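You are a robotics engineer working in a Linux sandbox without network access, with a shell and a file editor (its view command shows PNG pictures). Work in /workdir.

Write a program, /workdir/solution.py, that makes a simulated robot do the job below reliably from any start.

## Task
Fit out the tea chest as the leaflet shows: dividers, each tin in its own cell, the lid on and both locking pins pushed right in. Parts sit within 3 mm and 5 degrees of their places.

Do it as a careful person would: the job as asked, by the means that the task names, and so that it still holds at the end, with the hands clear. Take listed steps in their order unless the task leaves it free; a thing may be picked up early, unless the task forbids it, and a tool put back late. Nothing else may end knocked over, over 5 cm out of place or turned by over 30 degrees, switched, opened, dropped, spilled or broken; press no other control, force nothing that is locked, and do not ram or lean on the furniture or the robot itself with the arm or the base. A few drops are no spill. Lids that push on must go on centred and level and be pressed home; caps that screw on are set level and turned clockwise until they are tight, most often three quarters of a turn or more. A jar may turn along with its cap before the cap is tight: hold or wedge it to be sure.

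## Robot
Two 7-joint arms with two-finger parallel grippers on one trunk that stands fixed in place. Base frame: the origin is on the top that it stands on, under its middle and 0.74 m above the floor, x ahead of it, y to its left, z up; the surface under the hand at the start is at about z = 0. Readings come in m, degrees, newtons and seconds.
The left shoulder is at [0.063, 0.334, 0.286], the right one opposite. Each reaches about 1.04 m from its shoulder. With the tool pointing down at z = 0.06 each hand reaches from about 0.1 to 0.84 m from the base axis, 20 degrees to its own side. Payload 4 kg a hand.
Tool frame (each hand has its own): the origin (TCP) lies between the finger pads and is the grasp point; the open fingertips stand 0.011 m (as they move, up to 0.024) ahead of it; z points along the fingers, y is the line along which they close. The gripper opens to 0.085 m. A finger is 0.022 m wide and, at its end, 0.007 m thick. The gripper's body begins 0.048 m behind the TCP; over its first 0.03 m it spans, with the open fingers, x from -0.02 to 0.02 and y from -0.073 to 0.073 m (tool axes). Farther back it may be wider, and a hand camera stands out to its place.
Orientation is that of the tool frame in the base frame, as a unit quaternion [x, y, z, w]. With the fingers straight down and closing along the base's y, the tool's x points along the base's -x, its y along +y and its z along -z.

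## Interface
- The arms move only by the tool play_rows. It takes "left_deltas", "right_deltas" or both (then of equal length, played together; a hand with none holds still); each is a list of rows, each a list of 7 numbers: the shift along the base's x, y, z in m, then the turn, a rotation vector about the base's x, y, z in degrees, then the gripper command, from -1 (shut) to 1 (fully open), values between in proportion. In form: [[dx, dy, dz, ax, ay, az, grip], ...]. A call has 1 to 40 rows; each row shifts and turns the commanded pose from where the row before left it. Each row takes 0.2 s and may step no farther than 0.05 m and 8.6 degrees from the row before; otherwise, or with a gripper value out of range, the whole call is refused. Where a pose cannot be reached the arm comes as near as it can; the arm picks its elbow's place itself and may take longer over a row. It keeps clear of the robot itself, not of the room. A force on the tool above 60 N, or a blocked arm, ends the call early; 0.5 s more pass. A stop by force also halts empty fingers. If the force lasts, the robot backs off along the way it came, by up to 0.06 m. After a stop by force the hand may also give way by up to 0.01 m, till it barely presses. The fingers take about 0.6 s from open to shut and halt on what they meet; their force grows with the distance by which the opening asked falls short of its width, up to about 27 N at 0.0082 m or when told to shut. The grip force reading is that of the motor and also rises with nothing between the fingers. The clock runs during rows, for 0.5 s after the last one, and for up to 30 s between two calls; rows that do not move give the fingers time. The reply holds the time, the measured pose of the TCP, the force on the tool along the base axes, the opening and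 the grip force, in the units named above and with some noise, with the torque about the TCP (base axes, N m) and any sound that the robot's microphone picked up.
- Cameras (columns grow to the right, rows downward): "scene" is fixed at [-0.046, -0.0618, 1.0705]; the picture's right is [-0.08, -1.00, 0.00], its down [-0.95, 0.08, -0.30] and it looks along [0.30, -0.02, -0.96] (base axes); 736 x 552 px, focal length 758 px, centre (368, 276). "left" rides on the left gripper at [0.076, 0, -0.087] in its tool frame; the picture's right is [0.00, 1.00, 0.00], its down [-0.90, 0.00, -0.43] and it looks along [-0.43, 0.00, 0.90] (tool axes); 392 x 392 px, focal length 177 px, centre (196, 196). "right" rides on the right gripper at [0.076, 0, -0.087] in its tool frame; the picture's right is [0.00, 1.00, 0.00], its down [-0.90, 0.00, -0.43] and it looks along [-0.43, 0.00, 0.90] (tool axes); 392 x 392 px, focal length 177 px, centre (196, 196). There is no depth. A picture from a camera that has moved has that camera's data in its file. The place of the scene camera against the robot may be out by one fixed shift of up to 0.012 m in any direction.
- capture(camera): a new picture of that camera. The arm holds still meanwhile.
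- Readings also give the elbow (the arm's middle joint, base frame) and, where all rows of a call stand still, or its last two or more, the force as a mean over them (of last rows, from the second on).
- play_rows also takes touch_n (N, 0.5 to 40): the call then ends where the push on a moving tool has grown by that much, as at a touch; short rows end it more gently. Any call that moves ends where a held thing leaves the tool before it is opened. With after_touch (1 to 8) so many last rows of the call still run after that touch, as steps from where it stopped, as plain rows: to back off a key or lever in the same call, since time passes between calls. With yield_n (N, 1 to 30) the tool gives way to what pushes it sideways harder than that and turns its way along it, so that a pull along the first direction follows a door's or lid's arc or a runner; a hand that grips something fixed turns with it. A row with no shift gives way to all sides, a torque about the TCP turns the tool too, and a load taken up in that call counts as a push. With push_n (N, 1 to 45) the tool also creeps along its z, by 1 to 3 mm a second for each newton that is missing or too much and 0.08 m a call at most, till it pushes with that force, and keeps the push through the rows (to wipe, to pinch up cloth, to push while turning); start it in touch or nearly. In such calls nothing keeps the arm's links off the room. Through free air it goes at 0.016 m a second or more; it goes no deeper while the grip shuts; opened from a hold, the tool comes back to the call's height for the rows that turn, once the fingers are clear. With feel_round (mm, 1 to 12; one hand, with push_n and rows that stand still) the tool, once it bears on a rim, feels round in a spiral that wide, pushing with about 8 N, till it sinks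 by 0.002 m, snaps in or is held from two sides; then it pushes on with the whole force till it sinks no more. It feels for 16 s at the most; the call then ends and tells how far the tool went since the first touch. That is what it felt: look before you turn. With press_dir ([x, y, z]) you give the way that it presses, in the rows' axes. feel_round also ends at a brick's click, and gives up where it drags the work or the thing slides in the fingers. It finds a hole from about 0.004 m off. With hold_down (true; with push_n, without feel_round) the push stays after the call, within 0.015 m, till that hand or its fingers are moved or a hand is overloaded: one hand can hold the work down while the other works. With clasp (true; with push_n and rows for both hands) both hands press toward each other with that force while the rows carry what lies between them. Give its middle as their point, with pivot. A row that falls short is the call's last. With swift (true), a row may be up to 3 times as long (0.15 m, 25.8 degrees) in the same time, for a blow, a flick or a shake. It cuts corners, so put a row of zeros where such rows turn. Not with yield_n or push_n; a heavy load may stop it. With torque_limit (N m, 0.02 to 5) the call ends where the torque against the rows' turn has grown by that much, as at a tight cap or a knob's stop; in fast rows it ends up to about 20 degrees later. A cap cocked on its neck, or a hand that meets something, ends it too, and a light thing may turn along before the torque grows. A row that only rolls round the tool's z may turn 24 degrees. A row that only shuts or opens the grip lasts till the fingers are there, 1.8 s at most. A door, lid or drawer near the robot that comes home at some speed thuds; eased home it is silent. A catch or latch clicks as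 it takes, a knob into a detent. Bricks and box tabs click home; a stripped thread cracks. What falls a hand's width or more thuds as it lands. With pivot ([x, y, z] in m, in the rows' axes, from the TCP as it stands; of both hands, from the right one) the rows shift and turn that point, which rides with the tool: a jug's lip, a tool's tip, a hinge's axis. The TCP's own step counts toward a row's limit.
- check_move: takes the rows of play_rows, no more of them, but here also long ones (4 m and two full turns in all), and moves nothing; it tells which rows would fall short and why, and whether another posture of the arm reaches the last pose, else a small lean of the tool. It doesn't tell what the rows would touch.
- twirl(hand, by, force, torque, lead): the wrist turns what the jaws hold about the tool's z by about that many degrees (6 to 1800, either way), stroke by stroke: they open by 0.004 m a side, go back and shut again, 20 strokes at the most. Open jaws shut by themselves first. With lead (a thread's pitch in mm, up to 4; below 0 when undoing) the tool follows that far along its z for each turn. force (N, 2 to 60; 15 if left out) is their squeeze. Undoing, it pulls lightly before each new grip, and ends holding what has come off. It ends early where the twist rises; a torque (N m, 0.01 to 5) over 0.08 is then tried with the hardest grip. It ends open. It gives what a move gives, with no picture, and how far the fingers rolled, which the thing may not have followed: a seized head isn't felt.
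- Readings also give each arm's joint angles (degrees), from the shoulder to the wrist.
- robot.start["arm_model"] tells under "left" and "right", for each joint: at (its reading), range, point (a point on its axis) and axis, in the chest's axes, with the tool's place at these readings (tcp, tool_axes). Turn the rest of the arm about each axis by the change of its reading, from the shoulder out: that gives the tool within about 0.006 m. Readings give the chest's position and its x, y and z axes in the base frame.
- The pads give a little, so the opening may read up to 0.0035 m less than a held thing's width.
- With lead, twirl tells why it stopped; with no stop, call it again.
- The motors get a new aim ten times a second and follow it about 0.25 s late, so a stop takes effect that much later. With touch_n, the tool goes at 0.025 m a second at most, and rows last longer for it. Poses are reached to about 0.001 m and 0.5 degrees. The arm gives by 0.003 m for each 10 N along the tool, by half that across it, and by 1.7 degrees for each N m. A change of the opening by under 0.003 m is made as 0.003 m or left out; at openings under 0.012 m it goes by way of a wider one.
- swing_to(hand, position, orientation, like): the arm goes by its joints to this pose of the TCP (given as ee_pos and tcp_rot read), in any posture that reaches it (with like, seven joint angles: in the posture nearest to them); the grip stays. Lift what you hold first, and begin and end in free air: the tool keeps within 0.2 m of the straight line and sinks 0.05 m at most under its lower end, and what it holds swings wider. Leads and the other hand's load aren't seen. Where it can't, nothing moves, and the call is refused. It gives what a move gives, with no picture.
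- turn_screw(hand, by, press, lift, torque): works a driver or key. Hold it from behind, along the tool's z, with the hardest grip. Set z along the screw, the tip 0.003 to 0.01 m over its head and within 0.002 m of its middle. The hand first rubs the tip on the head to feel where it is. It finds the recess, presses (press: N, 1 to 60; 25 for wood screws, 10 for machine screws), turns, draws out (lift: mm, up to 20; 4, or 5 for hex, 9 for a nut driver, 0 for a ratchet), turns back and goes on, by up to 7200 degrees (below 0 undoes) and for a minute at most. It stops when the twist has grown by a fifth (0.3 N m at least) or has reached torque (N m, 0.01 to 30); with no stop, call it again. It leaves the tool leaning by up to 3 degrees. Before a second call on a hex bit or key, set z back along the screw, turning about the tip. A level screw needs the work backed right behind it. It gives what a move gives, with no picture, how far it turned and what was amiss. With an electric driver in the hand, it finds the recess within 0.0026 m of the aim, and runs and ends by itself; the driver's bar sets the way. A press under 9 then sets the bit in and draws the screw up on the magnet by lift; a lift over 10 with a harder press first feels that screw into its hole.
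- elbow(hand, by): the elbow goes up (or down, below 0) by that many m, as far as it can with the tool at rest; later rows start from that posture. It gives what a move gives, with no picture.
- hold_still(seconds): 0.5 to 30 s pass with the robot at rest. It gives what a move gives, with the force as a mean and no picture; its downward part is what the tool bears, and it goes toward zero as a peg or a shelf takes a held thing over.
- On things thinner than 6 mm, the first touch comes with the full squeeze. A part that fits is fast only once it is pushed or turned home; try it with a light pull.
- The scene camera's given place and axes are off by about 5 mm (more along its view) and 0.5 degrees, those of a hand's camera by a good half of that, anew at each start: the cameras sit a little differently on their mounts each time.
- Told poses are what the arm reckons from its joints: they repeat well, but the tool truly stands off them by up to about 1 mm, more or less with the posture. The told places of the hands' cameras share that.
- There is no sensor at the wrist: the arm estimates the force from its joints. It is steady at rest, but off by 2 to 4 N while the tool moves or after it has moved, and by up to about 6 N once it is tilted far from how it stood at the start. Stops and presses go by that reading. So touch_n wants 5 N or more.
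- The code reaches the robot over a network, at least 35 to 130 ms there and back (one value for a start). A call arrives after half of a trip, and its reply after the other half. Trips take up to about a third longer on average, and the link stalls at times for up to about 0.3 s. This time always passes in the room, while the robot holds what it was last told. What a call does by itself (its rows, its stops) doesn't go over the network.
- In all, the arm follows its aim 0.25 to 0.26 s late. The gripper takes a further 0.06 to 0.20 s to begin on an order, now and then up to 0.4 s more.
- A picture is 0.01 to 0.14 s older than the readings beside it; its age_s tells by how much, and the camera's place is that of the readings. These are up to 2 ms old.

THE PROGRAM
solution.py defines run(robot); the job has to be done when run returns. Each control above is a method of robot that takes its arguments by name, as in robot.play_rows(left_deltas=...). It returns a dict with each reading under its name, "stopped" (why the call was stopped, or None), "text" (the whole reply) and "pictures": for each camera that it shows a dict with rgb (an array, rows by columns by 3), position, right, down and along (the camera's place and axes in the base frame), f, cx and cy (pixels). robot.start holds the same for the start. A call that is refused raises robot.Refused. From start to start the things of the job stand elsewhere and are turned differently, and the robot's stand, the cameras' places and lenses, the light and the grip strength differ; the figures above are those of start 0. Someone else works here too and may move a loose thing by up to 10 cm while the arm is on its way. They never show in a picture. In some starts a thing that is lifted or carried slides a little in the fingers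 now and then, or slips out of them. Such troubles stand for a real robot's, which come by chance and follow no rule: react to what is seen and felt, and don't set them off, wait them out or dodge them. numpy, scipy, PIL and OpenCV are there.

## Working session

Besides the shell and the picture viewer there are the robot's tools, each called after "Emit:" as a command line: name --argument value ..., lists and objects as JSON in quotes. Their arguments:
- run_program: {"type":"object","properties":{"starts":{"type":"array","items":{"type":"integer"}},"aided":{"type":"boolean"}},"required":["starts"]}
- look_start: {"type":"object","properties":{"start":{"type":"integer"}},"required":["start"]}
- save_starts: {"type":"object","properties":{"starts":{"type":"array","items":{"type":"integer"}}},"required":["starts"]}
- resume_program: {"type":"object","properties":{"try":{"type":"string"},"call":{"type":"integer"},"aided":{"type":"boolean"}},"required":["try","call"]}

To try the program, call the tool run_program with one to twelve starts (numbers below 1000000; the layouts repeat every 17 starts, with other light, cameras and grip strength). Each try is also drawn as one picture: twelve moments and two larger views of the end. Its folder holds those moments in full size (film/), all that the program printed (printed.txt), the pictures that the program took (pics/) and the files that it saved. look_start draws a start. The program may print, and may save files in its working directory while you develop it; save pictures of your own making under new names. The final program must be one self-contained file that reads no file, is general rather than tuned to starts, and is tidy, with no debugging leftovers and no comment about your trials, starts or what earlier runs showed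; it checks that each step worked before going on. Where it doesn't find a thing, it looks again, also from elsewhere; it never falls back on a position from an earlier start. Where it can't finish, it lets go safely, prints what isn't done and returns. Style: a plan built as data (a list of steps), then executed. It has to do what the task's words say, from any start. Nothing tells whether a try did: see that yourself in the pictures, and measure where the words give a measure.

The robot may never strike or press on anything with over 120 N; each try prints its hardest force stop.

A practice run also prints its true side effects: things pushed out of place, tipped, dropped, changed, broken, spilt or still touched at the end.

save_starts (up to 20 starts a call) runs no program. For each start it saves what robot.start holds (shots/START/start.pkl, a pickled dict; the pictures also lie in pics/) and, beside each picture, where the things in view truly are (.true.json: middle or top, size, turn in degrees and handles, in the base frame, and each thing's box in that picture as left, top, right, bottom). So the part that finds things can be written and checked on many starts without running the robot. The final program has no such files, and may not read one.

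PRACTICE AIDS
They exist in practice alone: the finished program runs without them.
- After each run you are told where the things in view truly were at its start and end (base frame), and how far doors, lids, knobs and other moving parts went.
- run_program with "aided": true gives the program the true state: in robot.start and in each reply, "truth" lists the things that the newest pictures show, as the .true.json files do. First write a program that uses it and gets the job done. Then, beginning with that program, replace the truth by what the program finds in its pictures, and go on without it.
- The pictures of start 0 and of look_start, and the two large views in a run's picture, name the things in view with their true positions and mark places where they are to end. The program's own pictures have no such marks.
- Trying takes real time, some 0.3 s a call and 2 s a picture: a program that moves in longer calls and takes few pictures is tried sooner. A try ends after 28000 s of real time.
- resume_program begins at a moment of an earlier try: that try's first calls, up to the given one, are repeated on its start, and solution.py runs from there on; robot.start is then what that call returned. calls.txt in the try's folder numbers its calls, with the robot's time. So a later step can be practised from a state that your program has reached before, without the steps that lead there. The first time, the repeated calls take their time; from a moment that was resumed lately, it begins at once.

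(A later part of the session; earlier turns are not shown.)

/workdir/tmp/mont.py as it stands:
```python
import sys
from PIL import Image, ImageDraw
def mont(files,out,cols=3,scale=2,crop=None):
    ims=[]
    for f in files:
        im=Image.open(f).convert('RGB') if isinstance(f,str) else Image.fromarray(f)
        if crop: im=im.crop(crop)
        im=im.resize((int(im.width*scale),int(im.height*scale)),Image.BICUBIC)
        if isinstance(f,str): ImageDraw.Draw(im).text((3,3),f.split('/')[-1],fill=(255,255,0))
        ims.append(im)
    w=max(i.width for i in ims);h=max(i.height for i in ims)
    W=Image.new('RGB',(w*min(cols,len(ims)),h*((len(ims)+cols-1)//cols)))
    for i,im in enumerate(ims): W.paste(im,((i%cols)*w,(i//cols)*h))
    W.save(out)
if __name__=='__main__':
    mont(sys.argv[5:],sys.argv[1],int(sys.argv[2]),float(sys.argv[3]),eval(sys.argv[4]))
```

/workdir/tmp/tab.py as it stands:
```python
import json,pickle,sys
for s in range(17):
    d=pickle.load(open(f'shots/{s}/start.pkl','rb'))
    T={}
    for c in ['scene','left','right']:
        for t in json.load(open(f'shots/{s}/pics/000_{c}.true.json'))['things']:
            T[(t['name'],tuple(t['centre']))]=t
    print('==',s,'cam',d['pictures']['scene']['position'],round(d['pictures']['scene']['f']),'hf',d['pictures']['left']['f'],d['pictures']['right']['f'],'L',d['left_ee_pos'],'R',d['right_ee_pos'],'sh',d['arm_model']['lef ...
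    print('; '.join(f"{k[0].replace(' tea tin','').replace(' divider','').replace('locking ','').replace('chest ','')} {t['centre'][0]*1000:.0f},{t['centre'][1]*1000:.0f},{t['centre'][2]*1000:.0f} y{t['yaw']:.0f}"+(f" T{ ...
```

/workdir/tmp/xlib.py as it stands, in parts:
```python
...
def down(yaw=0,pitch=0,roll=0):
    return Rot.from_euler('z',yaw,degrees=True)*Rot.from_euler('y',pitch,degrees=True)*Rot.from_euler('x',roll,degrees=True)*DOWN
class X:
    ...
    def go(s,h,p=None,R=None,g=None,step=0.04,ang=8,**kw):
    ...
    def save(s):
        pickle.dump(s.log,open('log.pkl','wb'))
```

View /workdir/tmp/a.png

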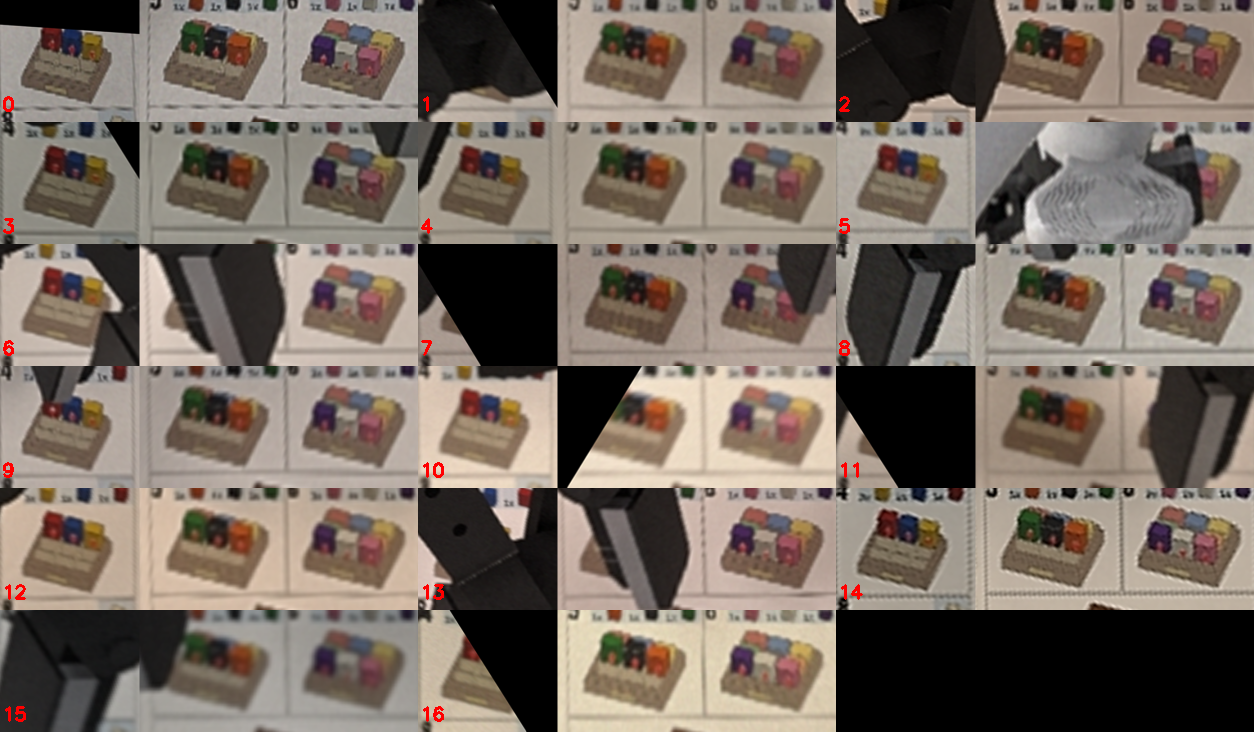

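View /workdir/tmp/b.png

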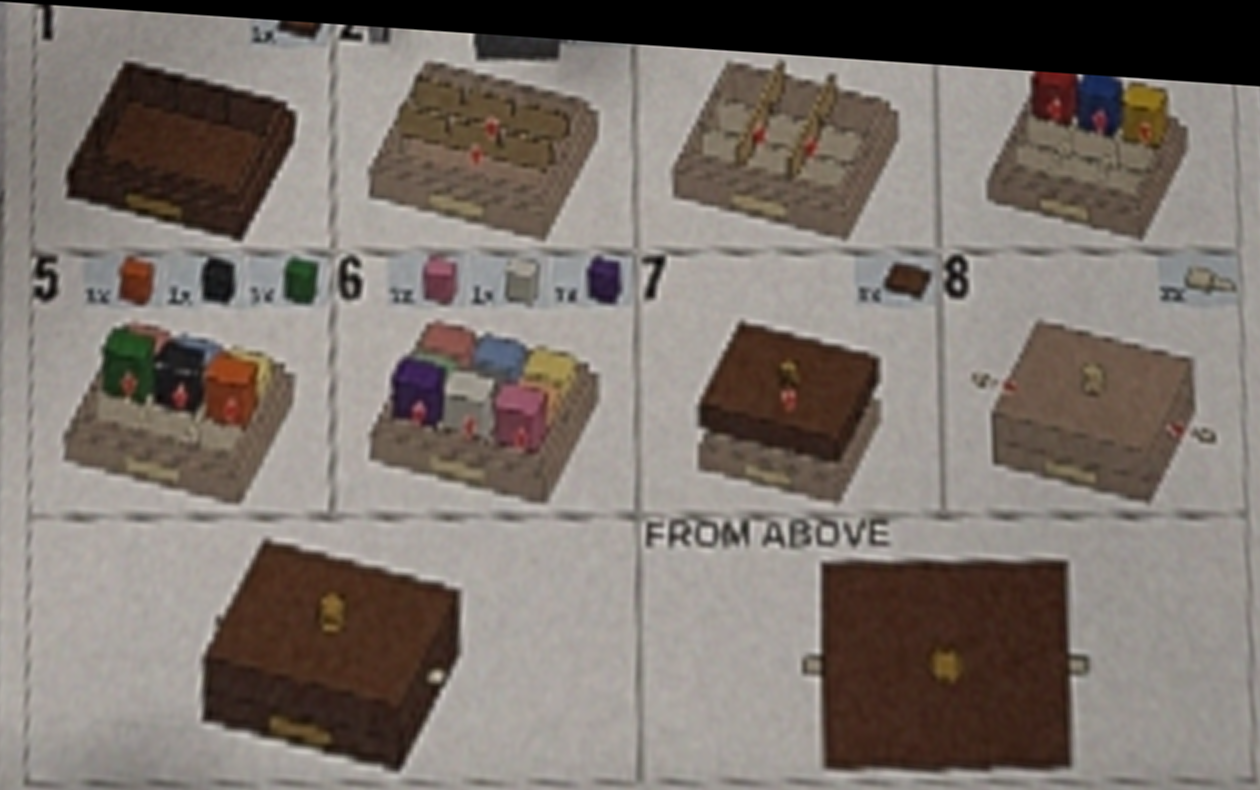

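```bash
cd /workdir; mkdir -p src
cat > src/v_core.py <<'E'
import numpy as np
import cv2
from scipy.spatial.transform import Rotation

MM = 0.001
EX, EY, EZ = np.eye(3)


# ---------------------------------------------------------------- poses

def unit(v):
    v = np.asarray(v, float)
    return v / (np.linalg.norm(v, axis=-1, keepdims=True) + 1e-12)


def turn(axis, degrees):
    return Rotation.from_rotvec(unit(axis) * np.radians(degrees)).as_matrix()


def pose(p=(0, 0, 0), R=None):
    T = np.eye(4)
    T[:3, 3] = p
    if R is not None:
        T[:3, :3] = R
    return T


def inv(T):
    return pose(-T[:3, :3].T @ T[:3, 3], T[:3, :3].T)


def apply(T, points):
    return np.asarray(points, float) @ T[:3, :3].T + T[:3, 3]


def twist(x):
    """The pose of a shift x[:3] and a rotation vector x[3:]."""
    return pose(x[:3], cv2.Rodrigues(np.array(x[3:], float))[0])
E
cat > tmp/geo.py <<'E'
import sys; sys.path.insert(0,'/workdir/src')
from v_core import *
import pickle
from scipy.optimize import least_squares
from scipy.ndimage import map_coordinates, gaussian_filter1d
def camT(p): return pose(p['position'],np.array([p['right'],p['down'],p['along']]).T)
def proj(T,p,P):
    Q=apply(inv(T),P); return np.c_[p['f']*Q[:,0]/Q[:,2]+p['cx']-.5,p['f']*Q[:,1]/Q[:,2]+p['cy']-.5],Q[:,2]
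def hit(T,p,u,v,z):
    d=T[:3,:3]@np.array([(u+.5-p['cx'])/p['f'],(v+.5-p['cy'])/p['f'],1]); return T[:3,3]+d*(z-T[2,3])/d[2]
def tri(obs):
    A=np.zeros((3,3));b=np.zeros(3)
    for p,u,v in obs:
        T=camT(p); d=unit(T[:3,:3]@np.array([(u-p['cx'])/p['f'],(v-p['cy'])/p['f'],1])); M=np.eye(3)-np.outer(d,d); A+=M;b+=M@T[:3,3]
    return np.linalg.solve(A,b)
if __name__=='__main__':
    L=pickle.load(open('runs/002_start0/log.pkl','rb'))
    for i,p in enumerate(L[:3]+L[17:19]):
        h=p['cam']; T=pose(p[h+'_ee_pos'],Rotation.from_quat(p[h+'_tcp_rot']).as_matrix()); print(np.round((inv(T)@camT(p))[:3].ravel(),4))
    a,b,c,d=L[10],L[11],L[12],L[13]
    np.set_printoptions(precision=4,suppress=True)
    print('outer +y,-x',tri([(b,319.5,86),(c,60.5,118),(d,94,170.5)]))
    print('inner',tri([(b,305,99.5),(c,74,129.5)]))
    print('step',tri([(b,316,77.5),(c,65.5,106.5),(d,96,158)]))
    for n,(u,v) in dict(o1=(27,88.5),o2=(319.5,86),i1=(44,102.5),i2=(305,99.5),g1=(123,95),g2=(132,95),g3=(214,94),g4=(224,94)).items(): print(n,hit(camT(b),b,u-.5,v-.5,.046))
    for n,(u,v) in dict(o1=(77,204.5),o2=(285,204),i1=(83,198),i2=(279,197)).items(): print(n,hit(camT(a),a,u-.5,v-.5,.046))
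E
python3 tmp/geo.py
```

```text
Traceback (most recent call last):
  File "/workdir/tmp/geo.py", line 19, in <module>
    h=p['cam']; T=pose(p[h+'_ee_pos'],Rotation.from_quat(p[h+'_tcp_rot']).as_matrix()); print(np.round((inv(T)@camT(p))[:3].ravel(),4))
                       ~^^^^^^^^^^^^^
KeyError: 'left_ee_pos'
```

```bash
cd /workdir; python3 - <<'E'
import sys; sys.path.insert(0,'tmp')
from geo import *
np.set_printoptions(precision=4,suppress=True,linewidth=200)
for s in range(0,17,3):
    d=pickle.load(open(f'shots/{s}/start.pkl','rb'))
    for h in ('left','right'):
        T=pose(d[h+'_ee_pos'],Rotation.from_quat(d[h+'_tcp_rot']).as_matrix()); M=inv(T)@camT(d['pictures'][h]); print(s,h,M[:3,3],M[:3,0],M[:3,2])
L=pickle.load(open('runs/002_start0/log.pkl','rb'))
print(L[0].keys())
a,b,c,d=L[10],L[11],L[12],L[13]
print('outer +y,-x',tri([(b,319.5,86),(c,60.5,118),(d,94,170.5)]))
print('inner',tri([(b,305,99.5),(c,74,129.5)]))
print('step',tri([(b,316,77.5),(c,65.5,106.5),(d,96,158)]))
for n,(u,v) in dict(o1=(27,88.5),o2=(319.5,86),i1=(44,102.5),i2=(305,99.5),g1=(123,95),g2=(132,95),g3=(214,94),g4=(224,94)).items(): print(n,hit(camT(b),b,u-.5,v-.5,.046))
for n,(u,v) in dict(o1=(77,204.5),o2=(285,204),i1=(83,198),i2=(279,197)).items(): print(n,hit(camT(a),a,u-.5,v-.5,.046))
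E
```

```text
0 left [ 0.0765 -0.0001 -0.0862] [0.0007 1.     0.0008] [-0.4291 -0.0004  0.9033]
0 right [ 0.0766 -0.0004 -0.0875] [0.0012 1.     0.0005] [-0.4294  0.      0.9032]
3 left [ 0.0765 -0.0001 -0.0863] [0.0007 1.     0.0017] [-0.432  -0.0012  0.9019]
3 right [ 0.0765  0.     -0.0873] [0.0005 1.     0.0005] [-0.4325 -0.0002  0.9017]
6 left [ 0.0764  0.0002 -0.0859] [-0.0004  1.     -0.0023] [-0.4312  0.002   0.9022]
6 right [ 0.0764  0.0002 -0.0878] [-0.0016  1.     -0.0031] [-0.4304  0.0021  0.9026]
9 left [ 0.0764  0.0003 -0.0862] [-0.0022  1.      0.0012] [-0.4282 -0.0021  0.9037]
9 right [ 0.0764  0.0003 -0.0879] [-0.0018  1.      0.0012] [-0.4291 -0.002   0.9034]
12 left [ 0.0759 -0.0001 -0.086 ] [0.0004 1.     0.0006] [-0.4298 -0.0004  0.903 ]
12 right [ 0.0759  0.0003 -0.088 ] [-0.0003  1.      0.0013] [-0.431  -0.0013  0.9023]
15 left [ 0.0766  0.0001 -0.086 ] [-0.0003  1.     -0.0001] [-0.4297  0.      0.903 ]
15 right [ 0.0765  0.0001 -0.0873] [ 0.0007  1.     -0.0002] [-0.429   0.0006  0.9033]
dict_keys(['position', 'right', 'down', 'along', 'f', 'cx', 'cy', 'age_s', 'rgb', 'cam', 'name', 'stopped', 'text', 'taken', 'truth'])
outer +y,-x [ 0.2123 -0.038   0.0536]
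inner [ 0.2185 -0.0444  0.0537]
step [ 0.2059 -0.0313  0.0359]
o1 [ 0.2106 -0.217   0.046 ]
o2 [ 0.2096 -0.0317  0.046 ]
i1 [ 0.2185 -0.2092  0.046 ]
i2 [ 0.217  -0.0389  0.046 ]
g1 [ 0.2143 -0.1567  0.046 ]
g2 [ 0.2143 -0.1509  0.046 ]
g3 [ 0.2138 -0.0981  0.046 ]
g4 [ 0.2138 -0.0917  0.046 ]
o1 [ 0.3586 -0.2166  0.046 ]
o2 [ 0.3585 -0.0303  0.046 ]
i1 [ 0.3521 -0.2095  0.046 ]
i2 [ 0.3515 -0.0371  0.046 ]
```

```bash
cd /workdir; cat > tmp/fit0.py <<'E'
# measuring tool: bundle fit of parametric segments + camera mounts
import sys; sys.path.insert(0,'/workdir/tmp')
from geo import *
np.set_printoptions(precision=2,suppress=True,linewidth=200)
def blocked(P,eye,boxes):
    out=np.zeros(len(P),bool); d=eye-P; d[np.abs(d)<1e-9]=1e-9
    for lo,hi in boxes:
        a=(np.array(lo)+2e-4-P)/d; b=(np.array(hi)-2e-4-P)/d
        t0=np.minimum(a,b).max(1); t1=np.maximum(a,b).min(1)
        out|=(t1>np.maximum(t0,0))&(t0<1)
    return out
def samples(segs,counts):
    P=[];D=[];I=[]
    for i,((a,b),n) in enumerate(zip(segs,counts)):
        a=np.array(a,float);b=np.array(b,float); t=(np.arange(n)+.5)/n
        P.append(a+t[:,None]*(b-a)); D.append(np.tile(unit(b-a),(n,1))); I.append(np.full(n,i))
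    return np.vstack(P),np.vstack(D),np.concatenate(I)
def fingermask(uv): return (uv[:,1]>218)&(np.abs(uv[:,0]-196)>54)|(uv[:,1]>270)
def measure(p,uv,n,reach,span=1.5):
    img=p['rgb'].astype(np.float32); s=np.arange(-reach-3,reach+3.01,.5); t=np.c_[-n[:,1],n[:,0]]
    pr=0
    for k in np.linspace(-span,span,3):
        xy=(uv+k*t)[:,None,:]+s[None,:,None]*n[:,None,:]
        pr=pr+cv2.remap(img,xy[...,0].astype(np.float32),xy[...,1].astype(np.float32),cv2.INTER_LINEAR,borderMode=cv2.BORDER_REPLICATE)/3
    g=np.linalg.norm(gaussian_filter1d(pr,1.4,axis=1,order=1),axis=2)*2
    pk=np.zeros_like(g); pk[:,1:-1]=g[:,1:-1]*((g[:,1:-1]>=g[:,2:])&(g[:,1:-1]>g[:,:-2]))
    sc=pk*np.exp(-.5*(s/(reach*.6))**2)*(np.abs(s)<=reach); i=np.clip(sc.argmax(1),1,len(s)-2); r=np.arange(len(g))
    a,b,c=g[r,i-1],g[r,i],g[r,i+1]; off=s[i]+.5*np.clip(.5*(a-c)/np.minimum(a-2*b+c,-1e-6),-1,1)
    return off,np.where(sc[r,i]>0,b,0)
def bundle(pics,model,par,sig,mounts,reaches=(6,4,3,2,2,1.5),freemount=True,step=.003,mask=fingermask,minc=5,viewsig=(.0003,.0005),verbose=True):
    keys=list(sig); hands=sorted({p['cam'] for p in pics}); segs,_,_=model(par)
    counts=[max(1,int(np.linalg.norm(np.subtract(a,b))/step)) for a,b in segs]
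    x=np.r_[[par[k] for k in keys],np.concatenate([mounts[h] for h in hands]),np.zeros(6*len(pics))]; x0=x.copy()
    S=np.r_[[sig[k] for k in keys],np.tile([.003]*3+[.006]*3 if freemount else [1e-6]*6,len(hands)),np.tile([viewsig[0]]*3+[viewsig[1]]*3,len(pics))]
    if freemount: x0[len(keys):len(keys)+6*len(hands)]=0
    def un(x):
        q=dict(par,**dict(zip(keys,x))); m={h:x[len(keys)+6*i:][:6] for i,h in enumerate(hands)}; o=len(keys)+6*len(hands)
        return q,m,[camT(p)@twist(m[p['cam']])@twist(x[o+6*i:][:6]) for i,p in enumerate(pics)]
    for reach in reaches:
        q,m,Ts=un(x); segs,boxes,O=model(q); P,D,I=samples(segs,counts); M=[]
        for p,T in zip(pics,Ts):
            uv,z=proj(T,p,apply(O,P)); u2,_=proj(T,p,apply(O,P+D*1e-3)); t=unit(u2-uv); n=np.c_[-t[:,1],t[:,0]]
            ok=(z>.02)&(uv>4).all(1)&(uv<np.array(p['rgb'].shape[1::-1])-5).all(1)&~blocked(P,apply(inv(O),T[:3,3]),boxes)
            if p['cam']!='scene' and mask: ok&=~mask(uv)
            idx=np.where(ok)[0]
            if not len(idx): M.append((idx,n[idx],np.zeros(0),np.zeros(0))); continue
            off,g=measure(p,uv[idx],n[idx],reach); k=g>minc
            M.append((idx[k],n[idx][k],((uv[idx]*n[idx]).sum(1)+off)[k],np.minimum(g[k]/20,1)))
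        def res(x,raw=False):
            q,m,Ts=un(x); segs,_,O=model(q); P=apply(O,samples(segs,counts)[0])
            r=[((proj(T,p,P[i])[0]*n).sum(1)-d) for p,T,(i,n,d,w) in zip(pics,Ts,M)]
            if raw: return r
            r=np.concatenate(r); c=reach/4
            return np.r_[np.sign(r)*np.sqrt(np.log1p((r/c)**2))*np.concatenate([m[3] for m in M])*.5,(x-x0)/S]
        sol=least_squares(res,x,x_scale=S,max_nfev=8); x=sol.x
    q,m,Ts=un(x); sd=np.sqrt(np.diag(np.linalg.inv(sol.jac.T@sol.jac)))
    if verbose:
        print(' '.join(f'{k}={q[k]*1000:.2f}({s*1000:.2f})' for k,s in zip(keys,sd)))
        for h in hands: print(h,m[h][:3]*1000,np.degrees(m[h][3:]))
        print('med',[round(float(np.median(np.abs(r))),2) if len(r) else None for r in res(x,True)])
    return q,m,Ts
def draw(pics,Ts,model,q,out,sc=2,cols=2,crop=(0,0,392,280)):
    segs,boxes,O=model(q); P,D,I=samples(segs,[max(1,int(np.linalg.norm(np.subtract(a,b))/.002)) for a,b in segs]); ims=[]
    for p,T in zip(pics,Ts):
        im=cv2.resize((255*(p['rgb']/255.)**.7).astype(np.uint8),None,fx=sc,fy=sc,interpolation=cv2.INTER_CUBIC)
        uv,z=proj(T,p,apply(O,P)); ok=~blocked(P,apply(inv(O),T[:3,3]),boxes)&(z>0)
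        for u,v in ((uv[ok]+.5)*sc).astype(int):
            if 0<=u<im.shape[1] and 0<=v<im.shape[0]: im[v,u]=(0,255,255)
        ims.append(im[crop[1]*sc:crop[3]*sc,crop[0]*sc:crop[2]*sc])
    from mont import mont
    mont(ims,out,cols,1)
def rect(a,b,z): 
    c=[(a,b,z),(-a,b,z),(-a,-b,z),(a,-b,z)]; return [(c[i],c[(i+1)%4]) for i in range(4)]
def chest(q):
    g=lambda *k:[q[i] for i in k]
    ox,oy,ix,iy,sx,sy,zt,zs,zf,gx,gy,gw,gd=g('ox','oy','ix','iy','sx','sy','zt','zs','zf','gx','gy','gw','gd')
    S=rect(ox,oy,zt)+rect(sx,sy,zs)+rect(sx,sy,0)+rect(ix,iy,zf)
    for a in (1,-1):
        for lo,hi in ((-ix,-gx-gw),(-gx+gw,gx-gw),(gx+gw,ix)): S.append(((lo,a*iy,zt),(hi,a*iy,zt)))
        for lo,hi in ((-iy,-gy-gw),(-gy+gw,gy-gw),(gy+gw,iy)): S.append(((a*ix,lo,zt),(a*ix,hi,zt)))
        for b in (1,-1):
            S.append(((a*sx,b*sy,0),(a*sx,b*sy,zs)))
            S.append(((b*gx-gw*.5,a*(iy+gd),zt),(b*gx+gw*.5,a*(iy+gd),zt))); S.append(((a*(ix+gd),b*gy-gw*.5,zt),(a*(ix+gd),b*gy+gw*.5,zt)))
            for c in (1,-1):
                S.append(((b*gx+c*gw,a*iy,zt),(b*gx+c*gw,a*(iy+gd),zt))); S.append(((a*ix,b*gy+c*gw,zt),(a*(ix+gd),b*gy+c*gw,zt)))
    B=[]
    for a in (1,-1):
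        for (X,Y,Z,d) in ((ox,oy,zt,0),(sx,sy,zs,0)):
            B.append(((min(a*ix,a*X),-Y,0),(max(a*ix,a*X),Y,Z))); B.append(((-X,min(a*iy,a*Y),0),(X,max(a*iy,a*Y),Z)))
    B.append(((-sx,-sy,0),(sx,sy,zf)))
    return S,B,pose([q['x'],q['y'],q['z']],turn(EZ,np.degrees(q['yaw'])))
CH=dict(x=.2832,y=-.1245,z=0,yaw=0.004,ox=.071,oy=.086,ix=.064,iy=.079,sx=.0785,sy=.0935,zt=.052,zs=.036,zf=.008,gx=.022,gy=.027,gw=.003,gd=.0035)
if __name__=='__main__':
    L=pickle.load(open('runs/002_start0/log.pkl','rb'))
    pics=[L[i] for i in (9,10,11,12,13,7,8,16)]
    q,m,Ts=bundle(pics,chest,CH,dict(x=.01,y=.01,yaw=.05),{'left':np.zeros(6),'right':np.zeros(6)},reaches=(6,4,3))
    q,m,Ts=bundle(pics,chest,q,dict({k:.003 for k in CH},yaw=.05,z=.0005),m,reaches=(4,3,2,2,1.5))
    draw(pics[:4],Ts[:4],chest,q,'tmp/a.png')
E
time python3 tmp/fit0.py
```

```text
x=283.73(0.25) y=-124.45(0.23) yaw=-0.25(1.74)
left [-2.03 -0.5   4.65] [ 0.22 -0.04  0.28]
right [-0.04 -1.39  3.64] [-0.02  0.16  0.1 ]
med [0.51, 0.3, 0.39, 0.52, 0.46, 0.54, 0.5, 0.47]
x=283.43(0.25) y=-125.07(0.24) z=-0.05(0.49) yaw=0.99(1.53) ox=71.82(0.12) oy=86.92(0.14) ix=64.96(0.11) iy=79.93(0.13) sx=78.39(0.13) sy=93.37(0.16) zt=56.05(0.39) zs=38.37(0.42) zf=9.76(0.47) gx=22.52(0.15) gy=27.52(0.15) gw=2.93(0.11) gd=3.00(0.13)
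left [-2.61  1.24 -0.25] [0.12 0.06 0.24]
right [-2.52  0.9  -0.72] [0.01 0.23 0.03]
med [0.29, 0.18, 0.19, 0.21, 0.2, 0.17, 0.18, 0.1]
real	0m12.886s
user	0m18.553s
sys	0m0.247s
```

View /workdir/tmp/a.png

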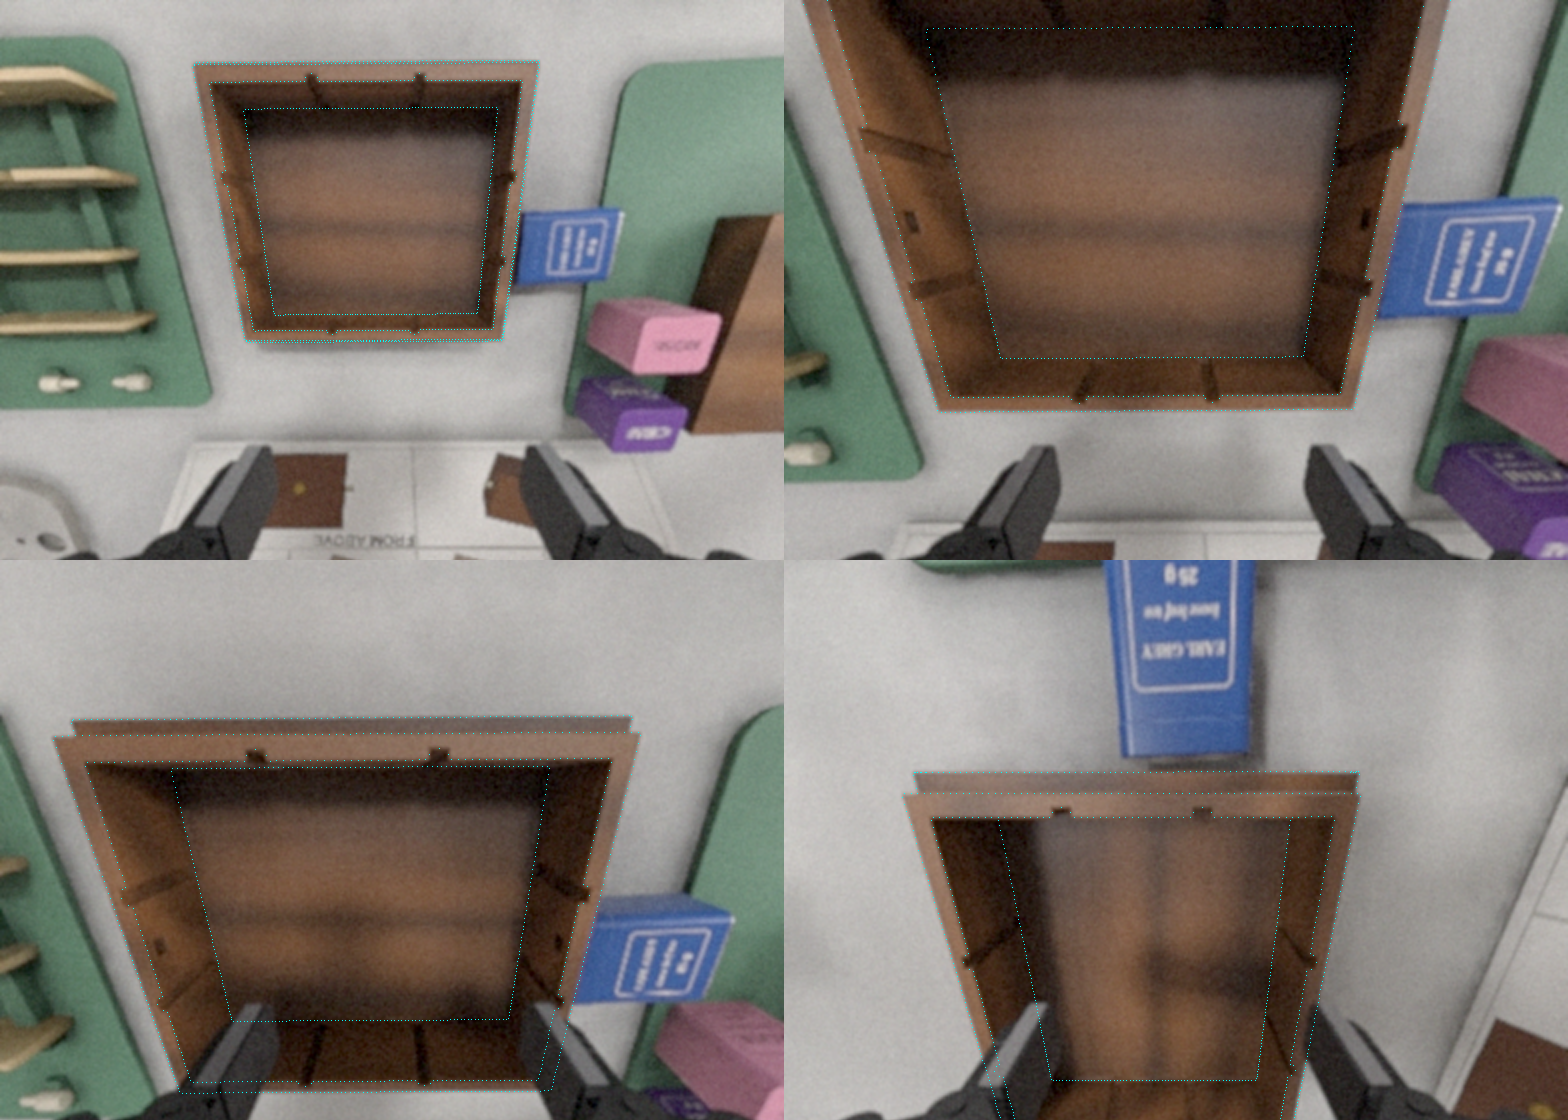

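```bash
cd /workdir
cat > tmp/fit1.py <<'E'
from fit0 import *
L=pickle.load(open('runs/002_start0/log.pkl','rb'))
m={'left':np.r_[-.00261,.00124,-.00025,np.radians([.12,.06,.24])],'right':np.r_[-.00252,.0009,-.00072,np.radians([.01,.23,.03])]}
def rack(q):
    S=[];B=[]
    for i in range(4):
        X=q[f'x{i}']; Y=q[f'y{i}']; l=q['ll'] if i<2 else q['ls']; t=q['t']; z0,z1=q['z0'],q['z1']; cy,cz=q['cy'],q['cz']
        g=q['gl'] if i<2 else q['gs']; w=q['w']; mo=q['mo']; md=q['md']; sd=q['sd']
        if i<2: half=[(0,z0),(l-cy,z0),(l,z0+cz),(l,z1),(g+mo,z1),(g+w,z1-md),(g+w,z1-sd),(g-w,z1-sd),(g-w,z1-md),(g-mo,z1),(0,z1)]
        else: half=[(0,z1),(l,z1),(l,z0+cz),(l-cy,z0),(g+q['mo2'],z0),(g+q['w2'],z0+md),(g+q['w2'],z0+q['sd2']),(g-q['w2'],z0+q['sd2']),(g-q['w2'],z0+md),(g-q['mo2'],z0),(0,z0)]
        for s in (1,-1):
            for (a,b),(c,d) in zip(half,half[1:]):
                for f in (1,-1): S.append(((X+f*t,Y+s*a,b),(X+f*t,Y+s*c,d)))
            S.append(((X-t,Y+s*l,z1),(X+t,Y+s*l,z1)))
        B.append(((X-t,Y-l,z0),(X+t,Y+l,z1)))
    return S,B,pose([.213,-.365,0],turn(EZ,np.degrees(q['yaw'])))
R=dict(x0=0,x1=.045,x2=.09,x3=.135,y0=0,y1=0,y2=0,y3=0,yaw=.017,ll=.082,ls=.067,t=.0025,z0=.009,z1=.049,cy=.002,cz=.008,gl=.0275,gs=.0225,w=.003,w2=.003,mo=.0045,mo2=.003,md=.004,sd=.02,sd2=.02)
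pics=L[16:20]
q,m,Ts=bundle(pics,rack,R,dict({k:.002 for k in R if k[0] in 'xy'},yaw=.02),m,reaches=(3,2),freemount=False,step=.002)
q,m,Ts=bundle(pics,rack,q,dict({k:.002 for k in R},yaw=.02,z0=.0003),m,reaches=(3,2,2,1.5),step=.002)
draw(pics[1:3],Ts[1:3],rack,q,'tmp/a.png',sc=4,cols=1,crop=(40,70,360,275))
print([tri([(L[19],u1,v1),(L[18],u2,v2)])*1000 for u1,v1,u2,v2 in [(139,174,159,244),(161.5,174,173.5,244.5),(179.5,174,185.5,244.5)]])
T=Ts[3]
for n,(u,v) in dict(h0=(139,174),h1=(161.5,174),tip=(179.5,174),ha=(150,165),hb=(150,183),sa=(170,169.7),sb=(170,178.5),tip2=(221,173),h1b=(239.5,173),h0b=(262.5,173)).items(): print(n,hit(T,L[19],u-.5,v-.5,.019)*1000)
from mont import mont
mont([L[19]['rgb'][145:200,125:275]],'tmp/b.png',1,8)
E
cd /workdir; time python3 tmp/fit1.py
```

```text
x0=0.77(0.17) x1=45.55(0.16) x2=90.43(0.17) x3=135.04(0.18) y0=-0.49(0.30) y1=0.29(0.29) y2=0.22(0.24) y3=0.17(0.22) yaw=17.55(0.51)
right [-2.52  0.9  -0.72] [0.01 0.23 0.03]
med [0.26, 0.3, 0.37, 0.27]
x0=0.48(0.96) x1=45.41(0.95) x2=90.44(0.95) x3=135.34(0.96) y0=0.06(0.96) y1=0.37(0.96) y2=0.32(0.96) y3=0.41(0.95) yaw=15.04(2.87) ll=81.71(0.24) ls=66.85(0.20) t=2.27(0.02) z0=8.99(0.30) z1=48.37(0.37) cy=1.30(0.46) cz=7.50(1.72) gl=27.35(0.16) gs=22.04(0.10) w=3.21(0.18) w2=2.41(0.09) mo=5.61(0.51) mo2=5.04(1.00) md=5.16(1.19) sd=19.79(1.16) sd2=19.91(0.46)
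right [-2.19  1.39 -1.93] [0.01 0.11 0.11]
med [0.15, 0.13, 0.11, 0.18]
[array([ 403.39, -400.8 ,   15.46]), array([ 403.11, -384.64,   16.42]), array([ 403.1 , -371.71,   16.39])]
h0 [ 403.29 -402.53   19.  ]
h1 [ 403.29 -386.54   19.  ]
tip [ 403.28 -373.74   19.  ]
ha [ 396.75 -393.99   19.  ]
hb [ 410.13 -395.47   19.  ]
sa [ 400.12 -380.3    19.  ]
sb [ 406.67 -380.71   19.  ]
tip2 [ 402.54 -344.25   19.  ]
h1b [ 402.54 -331.11   19.  ]
h0b [ 402.53 -314.76   19.  ]
real	0m12.245s
user	0m16.496s
sys	0m0.147s
```

View /workdir/tmp/a.png

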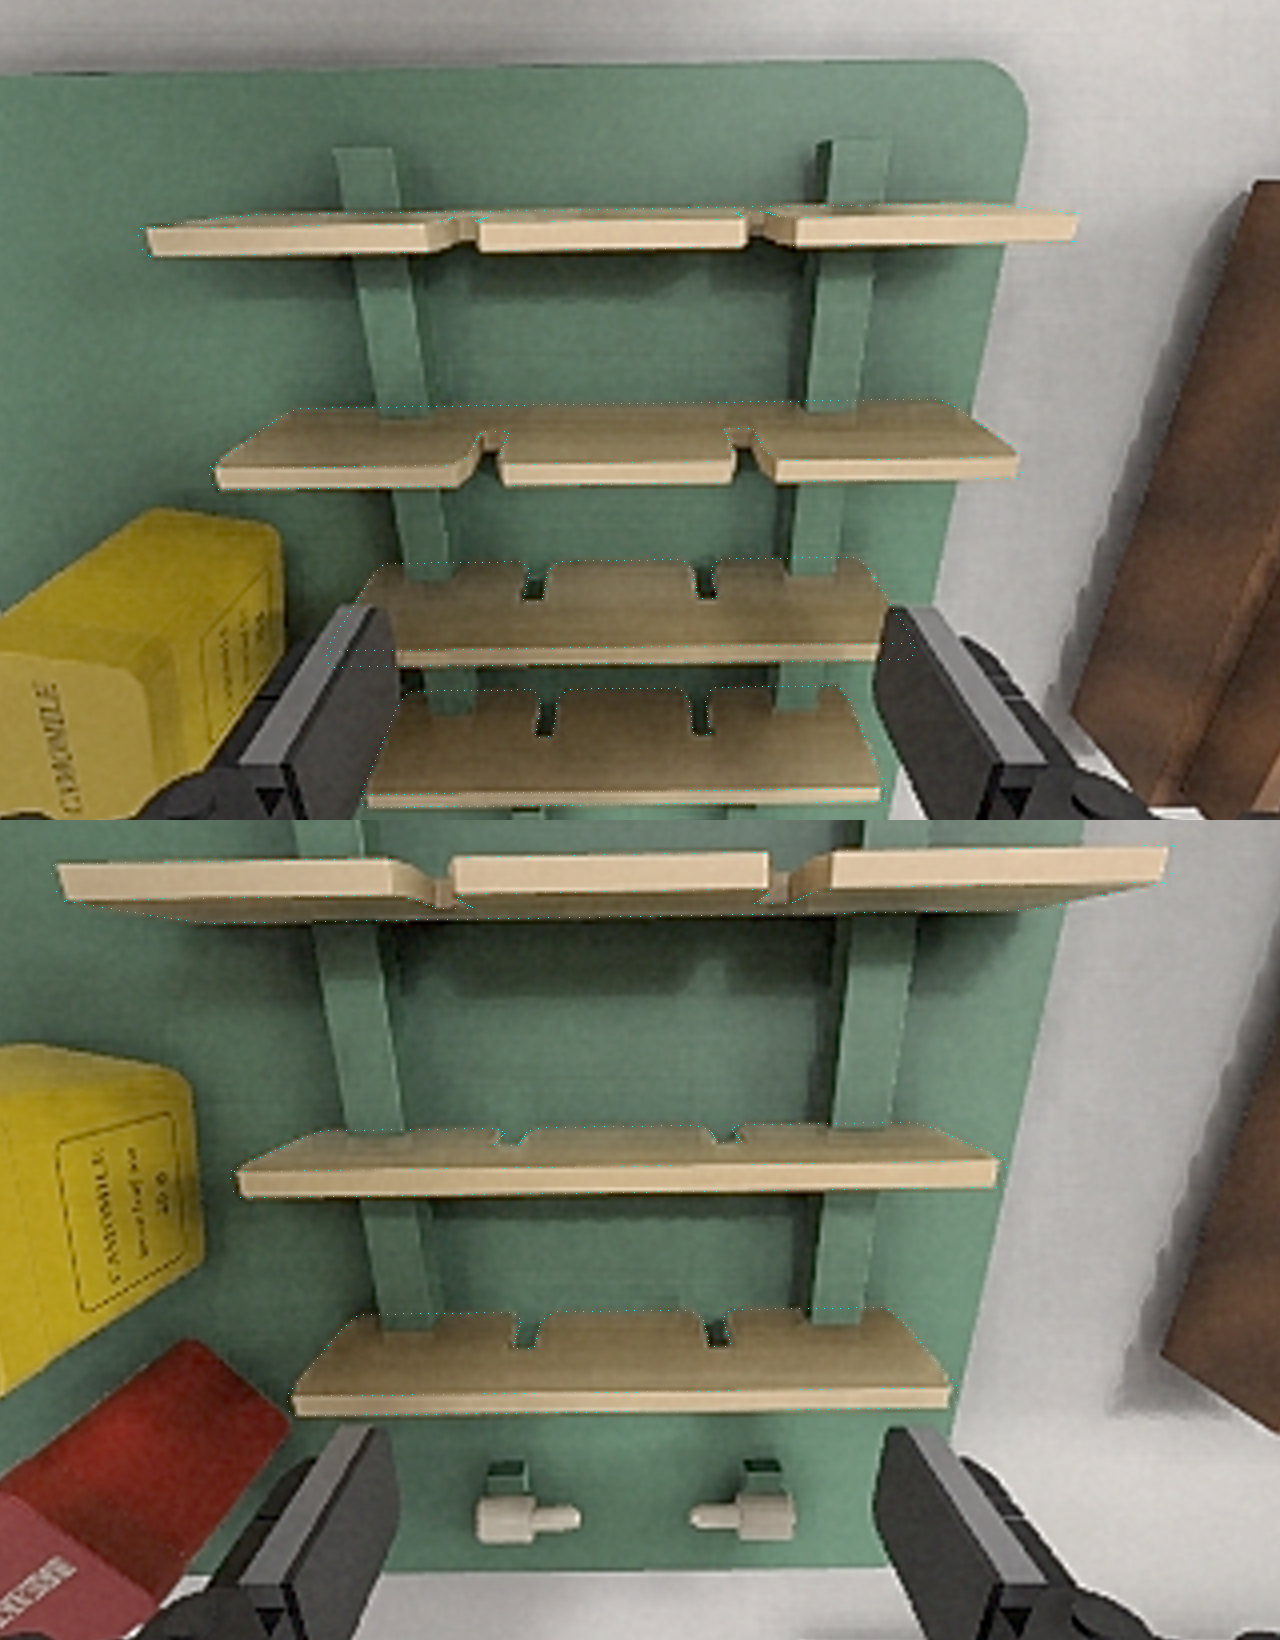

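View /workdir/tmp/b.png

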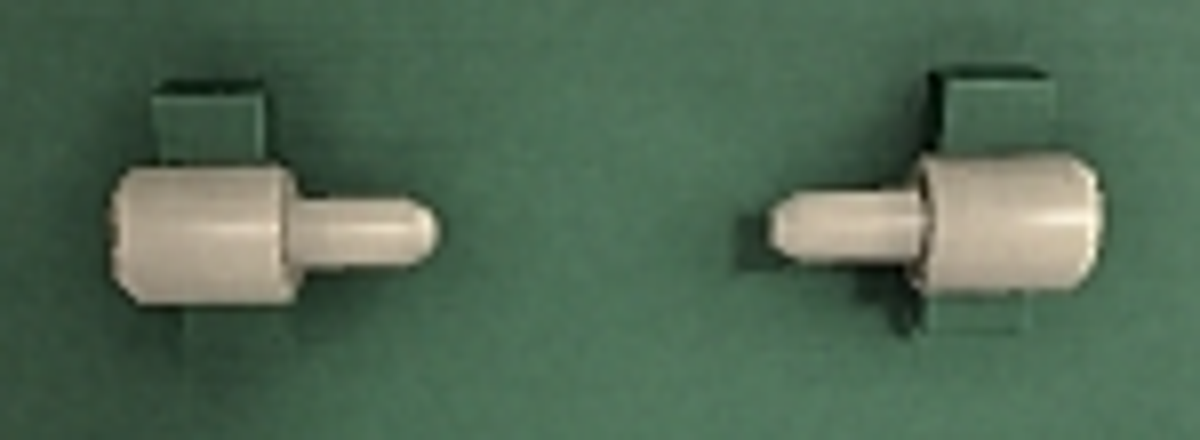

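```bash
cd /workdir
cat > tmp/x2.py <<'E'
def run(robot):
    x=X(robot)
    def grip(h,gap):
        x.g[h]=float(np.clip(gap/0.0425-1,-1,1)); x.last=robot.play_rows(**{h+'_deltas':[[0,0,0,0,0,0,x.g[h]]]*4}); print('grip',gap,x.last[h+'_finger_gap'],x.last[h+'_grip_force'],x.last['time'])
    def cap(c,name):
        rd=x.last; p=x.cap(c,name); p['rd']={k:v for k,v in rd.items() if k not in('pictures','truth','text')}; x.last=rd
    x.go('left',[0.45,0.0,0.36]); x.go('left',[0.2,-0.1,0.25],down(90))
    for g in (.085,.06,.047,.037,.02,.012,.005,0):
        grip('left',g); cap('left',f'own{g}')
    grip('left',.085)
    x.go('left',[0.2,-0.05,0.5],down(90))
    x.go('left',[0.15,-0.2,0.6],down(90,90)*Rot.identity())
    cap('scene','side')
    x.go('left',[0.15,-0.2,0.6],down(90,90)*Rot.from_euler('z',90,degrees=True)); cap('scene','side90')
    x.go('left',[0.15,-0.2,0.6],down(90,90)); 
    for g in (.047,.02,0):
        grip('left',g); cap('scene',f'side{g}')
    grip('left',.085)
    x.go('left',[0.25,-0.1,0.3],down(90))
    x.go('left',[0.28,-0.12,0.15],down(90)); cap('left','chest')
    x.go('left',[0.26,-0.12,0.15],down(180)); cap('left','chest')
    x.go('left',[0.28,-0.15,0.15],down(270)); cap('left','chest')
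    x.go('left',[0.28,-0.12,0.2],down(90))
    x.go('left',[0.355,0.06,0.16],down(90,-15)); cap('left','lid')
    x.go('left',[0.355,0.20,0.16],down(90,0)); cap('left','lid')
    x.go('left',[0.40,0.20,0.16],down(180,0)); cap('left','lid')
    x.go('left',[0.355,0.39,0.10],down(270,-25)); cap('left','lid')
    x.go('left',[0.355,0.35,0.05],down(270,-35)); cap('left','lid')
    x.go('left',[0.355,0.35,0.25],down(180,0))
    x.go('left',[0.42,0.06,0.14],down(180,0)); cap('left','tin')
    x.go('left',[0.3,0.08,0.13],down(270,0)); cap('left','tin')
    x.go('left',[0.3,0.08,0.25],down(180,0))
    x.go('right',[0.40,-0.36,0.15],down(90)); cap('right','pin')
    x.go('right',[0.404,-0.388,0.06],down(90)); cap('right','pin')
    x.go('right',[0.404,-0.388,0.15],down(180))
    x.go('right',[0.404,-0.36,0.08],down(180,-10)); cap('right','pin')
    x.go('right',[0.404,-0.36,0.15],down(270))
    x.go('right',[0.43,-0.30,0.045],down(270,-20)); cap('right','pin')
    x.go('right',[0.43,-0.30,0.15],down(270,0))
    x.go('right',[0.33,-0.27,0.13],down(90,-15)); cap('right','chest')
    x.go('right',[0.36,-0.12,0.15],down(0,0)); cap('right','chest')
    x.go('right',[0.30,-0.12,0.15],down(90,0)); cap('right','chest')
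    x.go('right',[0.30,-0.12,0.15],down(180,0)); cap('right','chest')
    x.go('right',[0.30,-0.15,0.15],down(270,0)); cap('right','chest')
    x.go('right',[0.35,-0.3,0.3],down(180,0))
    x.go('right',[0.35,-0.58,0.35],down(180,0))
    # divider
    grip('left',.025)
    x.go('left',[0.2135,-0.365,0.2],down(90.86)); x.go('left',[0.2135,-0.365,0.09]); cap('left','pre')
    x.go('left',[0.2135,-0.365,0.054],step=.01); grip('left',0); cap('left','held0')
    x.go('left',[0.2135,-0.365,0.12],step=.015); cap('left','held1')
    x.go('left',[0.28343+.0225,-0.12507,0.12],down(90.06)); cap('left','held2')
    x.go('left',[0.28343+.0225,-0.12507,0.104],step=.01); cap('left','held3')
    x.go('left',[0.28343+.0225,-0.12507,0.053],step=.003,touch_n=6); cap('left','in')
    print([t for t in x.log[-1]['truth'] if 'div' in t['name']])
    grip('left',.02); x.go('left',[0.28343+.0225,-0.12507,0.15]); cap('left','after')
    cap('scene','end')
    x.save(); print('done');print('.'*1500)
E
cat tmp/xlib.py tmp/x2.py > solution.py
```

```text
(no output)
```

Emit:
run_program --starts '[0]' --aided true

```text
start 0: the program ran to its end; ended at 135 s after 98 calls; force stops 0; side effects: none; picture: runs/003_start0/film.png
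truly, at the start (base frame, m): long divider middle [0.213, -0.365, 0.029], turned -89.0 degrees; short divider middle [0.303, -0.364, 0.029], turned -89.0 degrees; long divider middle [0.258, -0.364, 0.029], turned -89.0 degrees; short divider middle [0.348, -0.363, 0.029], turned -89.0 degrees; red tea tin middle [0.379, -0.479, 0.041], turned -53.0 degrees; blue tea tin middle [0.3, 0.005, 0.019], turned 2.0 degrees; yellow tea tin middle [0.309, -0.477, 0.041], turned 170.0 degrees; green tea tin middle [0.116, 0.064, 0.032], turned -15.0 degrees; black tea tin middle [0.068, -0.452, 0.032], turned 83.0 degrees; orange tea tin middle [0.065, 0.132, 0.032], turned 180.0 degrees; purple tea tin middle [0.421, 0.071, 0.041], turned -88.0 degrees; white tea tin middle [0.085, 0.225, 0.032], turned -60.0 degrees; pink tea tin middle [0.356, 0.069, 0.041], turned -88.0 degrees; chest lid middle [0.356, 0.214, 0.044], turned -88.0 degrees; locking pin middle [0.403, -0.33, 0.019], turned 91.0 degrees; locking pin middle [0.404, -0.388, 0.019], turned -89.0 degrees
truly, at the end (base frame, m): long divider middle [0.213, -0.365, 0.029], turned -89.0 degrees; short divider middle [0.303, -0.364, 0.029], turned -89.0 degrees; long divider middle [0.258, -0.364, 0.029], turned -89.0 degrees; short divider middle [0.348, -0.363, 0.029], turned -89.0 degrees; red tea tin middle [0.379, -0.479, 0.041], turned -53.0 degrees; blue tea tin middle [0.3, 0.005, 0.019], turned 2.0 degrees; yellow tea tin middle [0.309, -0.477, 0.041], turned 170.0 degrees; green tea tin middle [0.116, 0.064, 0.032], turned -15.0 degrees; black tea tin middle [0.068, -0.452, 0.032], turned 83.0 degrees; orange tea tin middle [0.065, 0.132, 0.032], turned 180.0 degrees; white tea tin middle [0.085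, 0.225, 0.032], turned -60.0 degrees; pink tea tin middle [0.356, 0.069, 0.041], turned -88.0 degrees; chest lid middle [0.356, 0.214, 0.044], turned -88.0 degrees; locking pin middle [0.403, -0.33, 0.019], turned 91.0 degrees; locking pin middle [0.404, -0.388, 0.019], turned -89.0 degrees; leaflet middle [0.568, -0.093, 0.133], turned -90.0 degrees
, -104.3, 68.5, -84.5, 103.1, -23.7] t 128.0 gap 0.0 [] 0.66
left go [ 0.3059 -0.1251  0.053 ] err [159.8  -3.   82.7] 116.16 F [0.5, 0.1, -0.5] q [-117.8, -66.5, -106.0, 72.0, -86.6, 99.8, -19.7] t 132.0 gap 0.0 [] 2.54
[{'name': 'long divider', 'centre': [0.213, -0.365, 0.029], 'size': [0.164, 0.005, 0.04], 'yaw': -89.0, 'tilt': 0, 'foot_top_z': [0.009, 0.049]}, {'name': 'short divider', 'centre': [0.303, -0.364, 0.029], 'size': [0.134, 0.005, 0.04], 'yaw': -89.0, 'tilt': 0, 'foot_top_z': [0.009, 0.049]}, {'name': 'long divider', 'centre': [0.258, -0.364, 0.029], 'size': [0.164, 0.005, 0.04], 'yaw': -89.0, 'tilt': 0, 'foot_top_z': [0.009, 0.049]}, {'name': 'short divider', 'centre': [0.348, -0.363, 0.029], 'size': [0.134, 0.005, 0.04], 'yaw': -89.0, 'tilt': 0, 'foot_top_z': [0.009, 0.049]}]
grip 0.02 0.0201 0.0 133.7
left go [ 0.3059 -0.1251  0.15  ] err [159.5  -2.9  83.3] 116.16 F [0.0, 0.9, 0.1] q [-119.5, -57.6, -107.0, 64.4, -79.8, 103.9, -28.1] t 134.8 gap 0.0201 [] 0.83
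done
............................................................................................................................................................................................................................................................................................................................................................................................................................................................................................................................................................................................................................................................................................................................................................................................................................................................................................................................................................................................................................................................................................................................................................................................................................................................................................................................................................................................................................................................................................................................................................
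```

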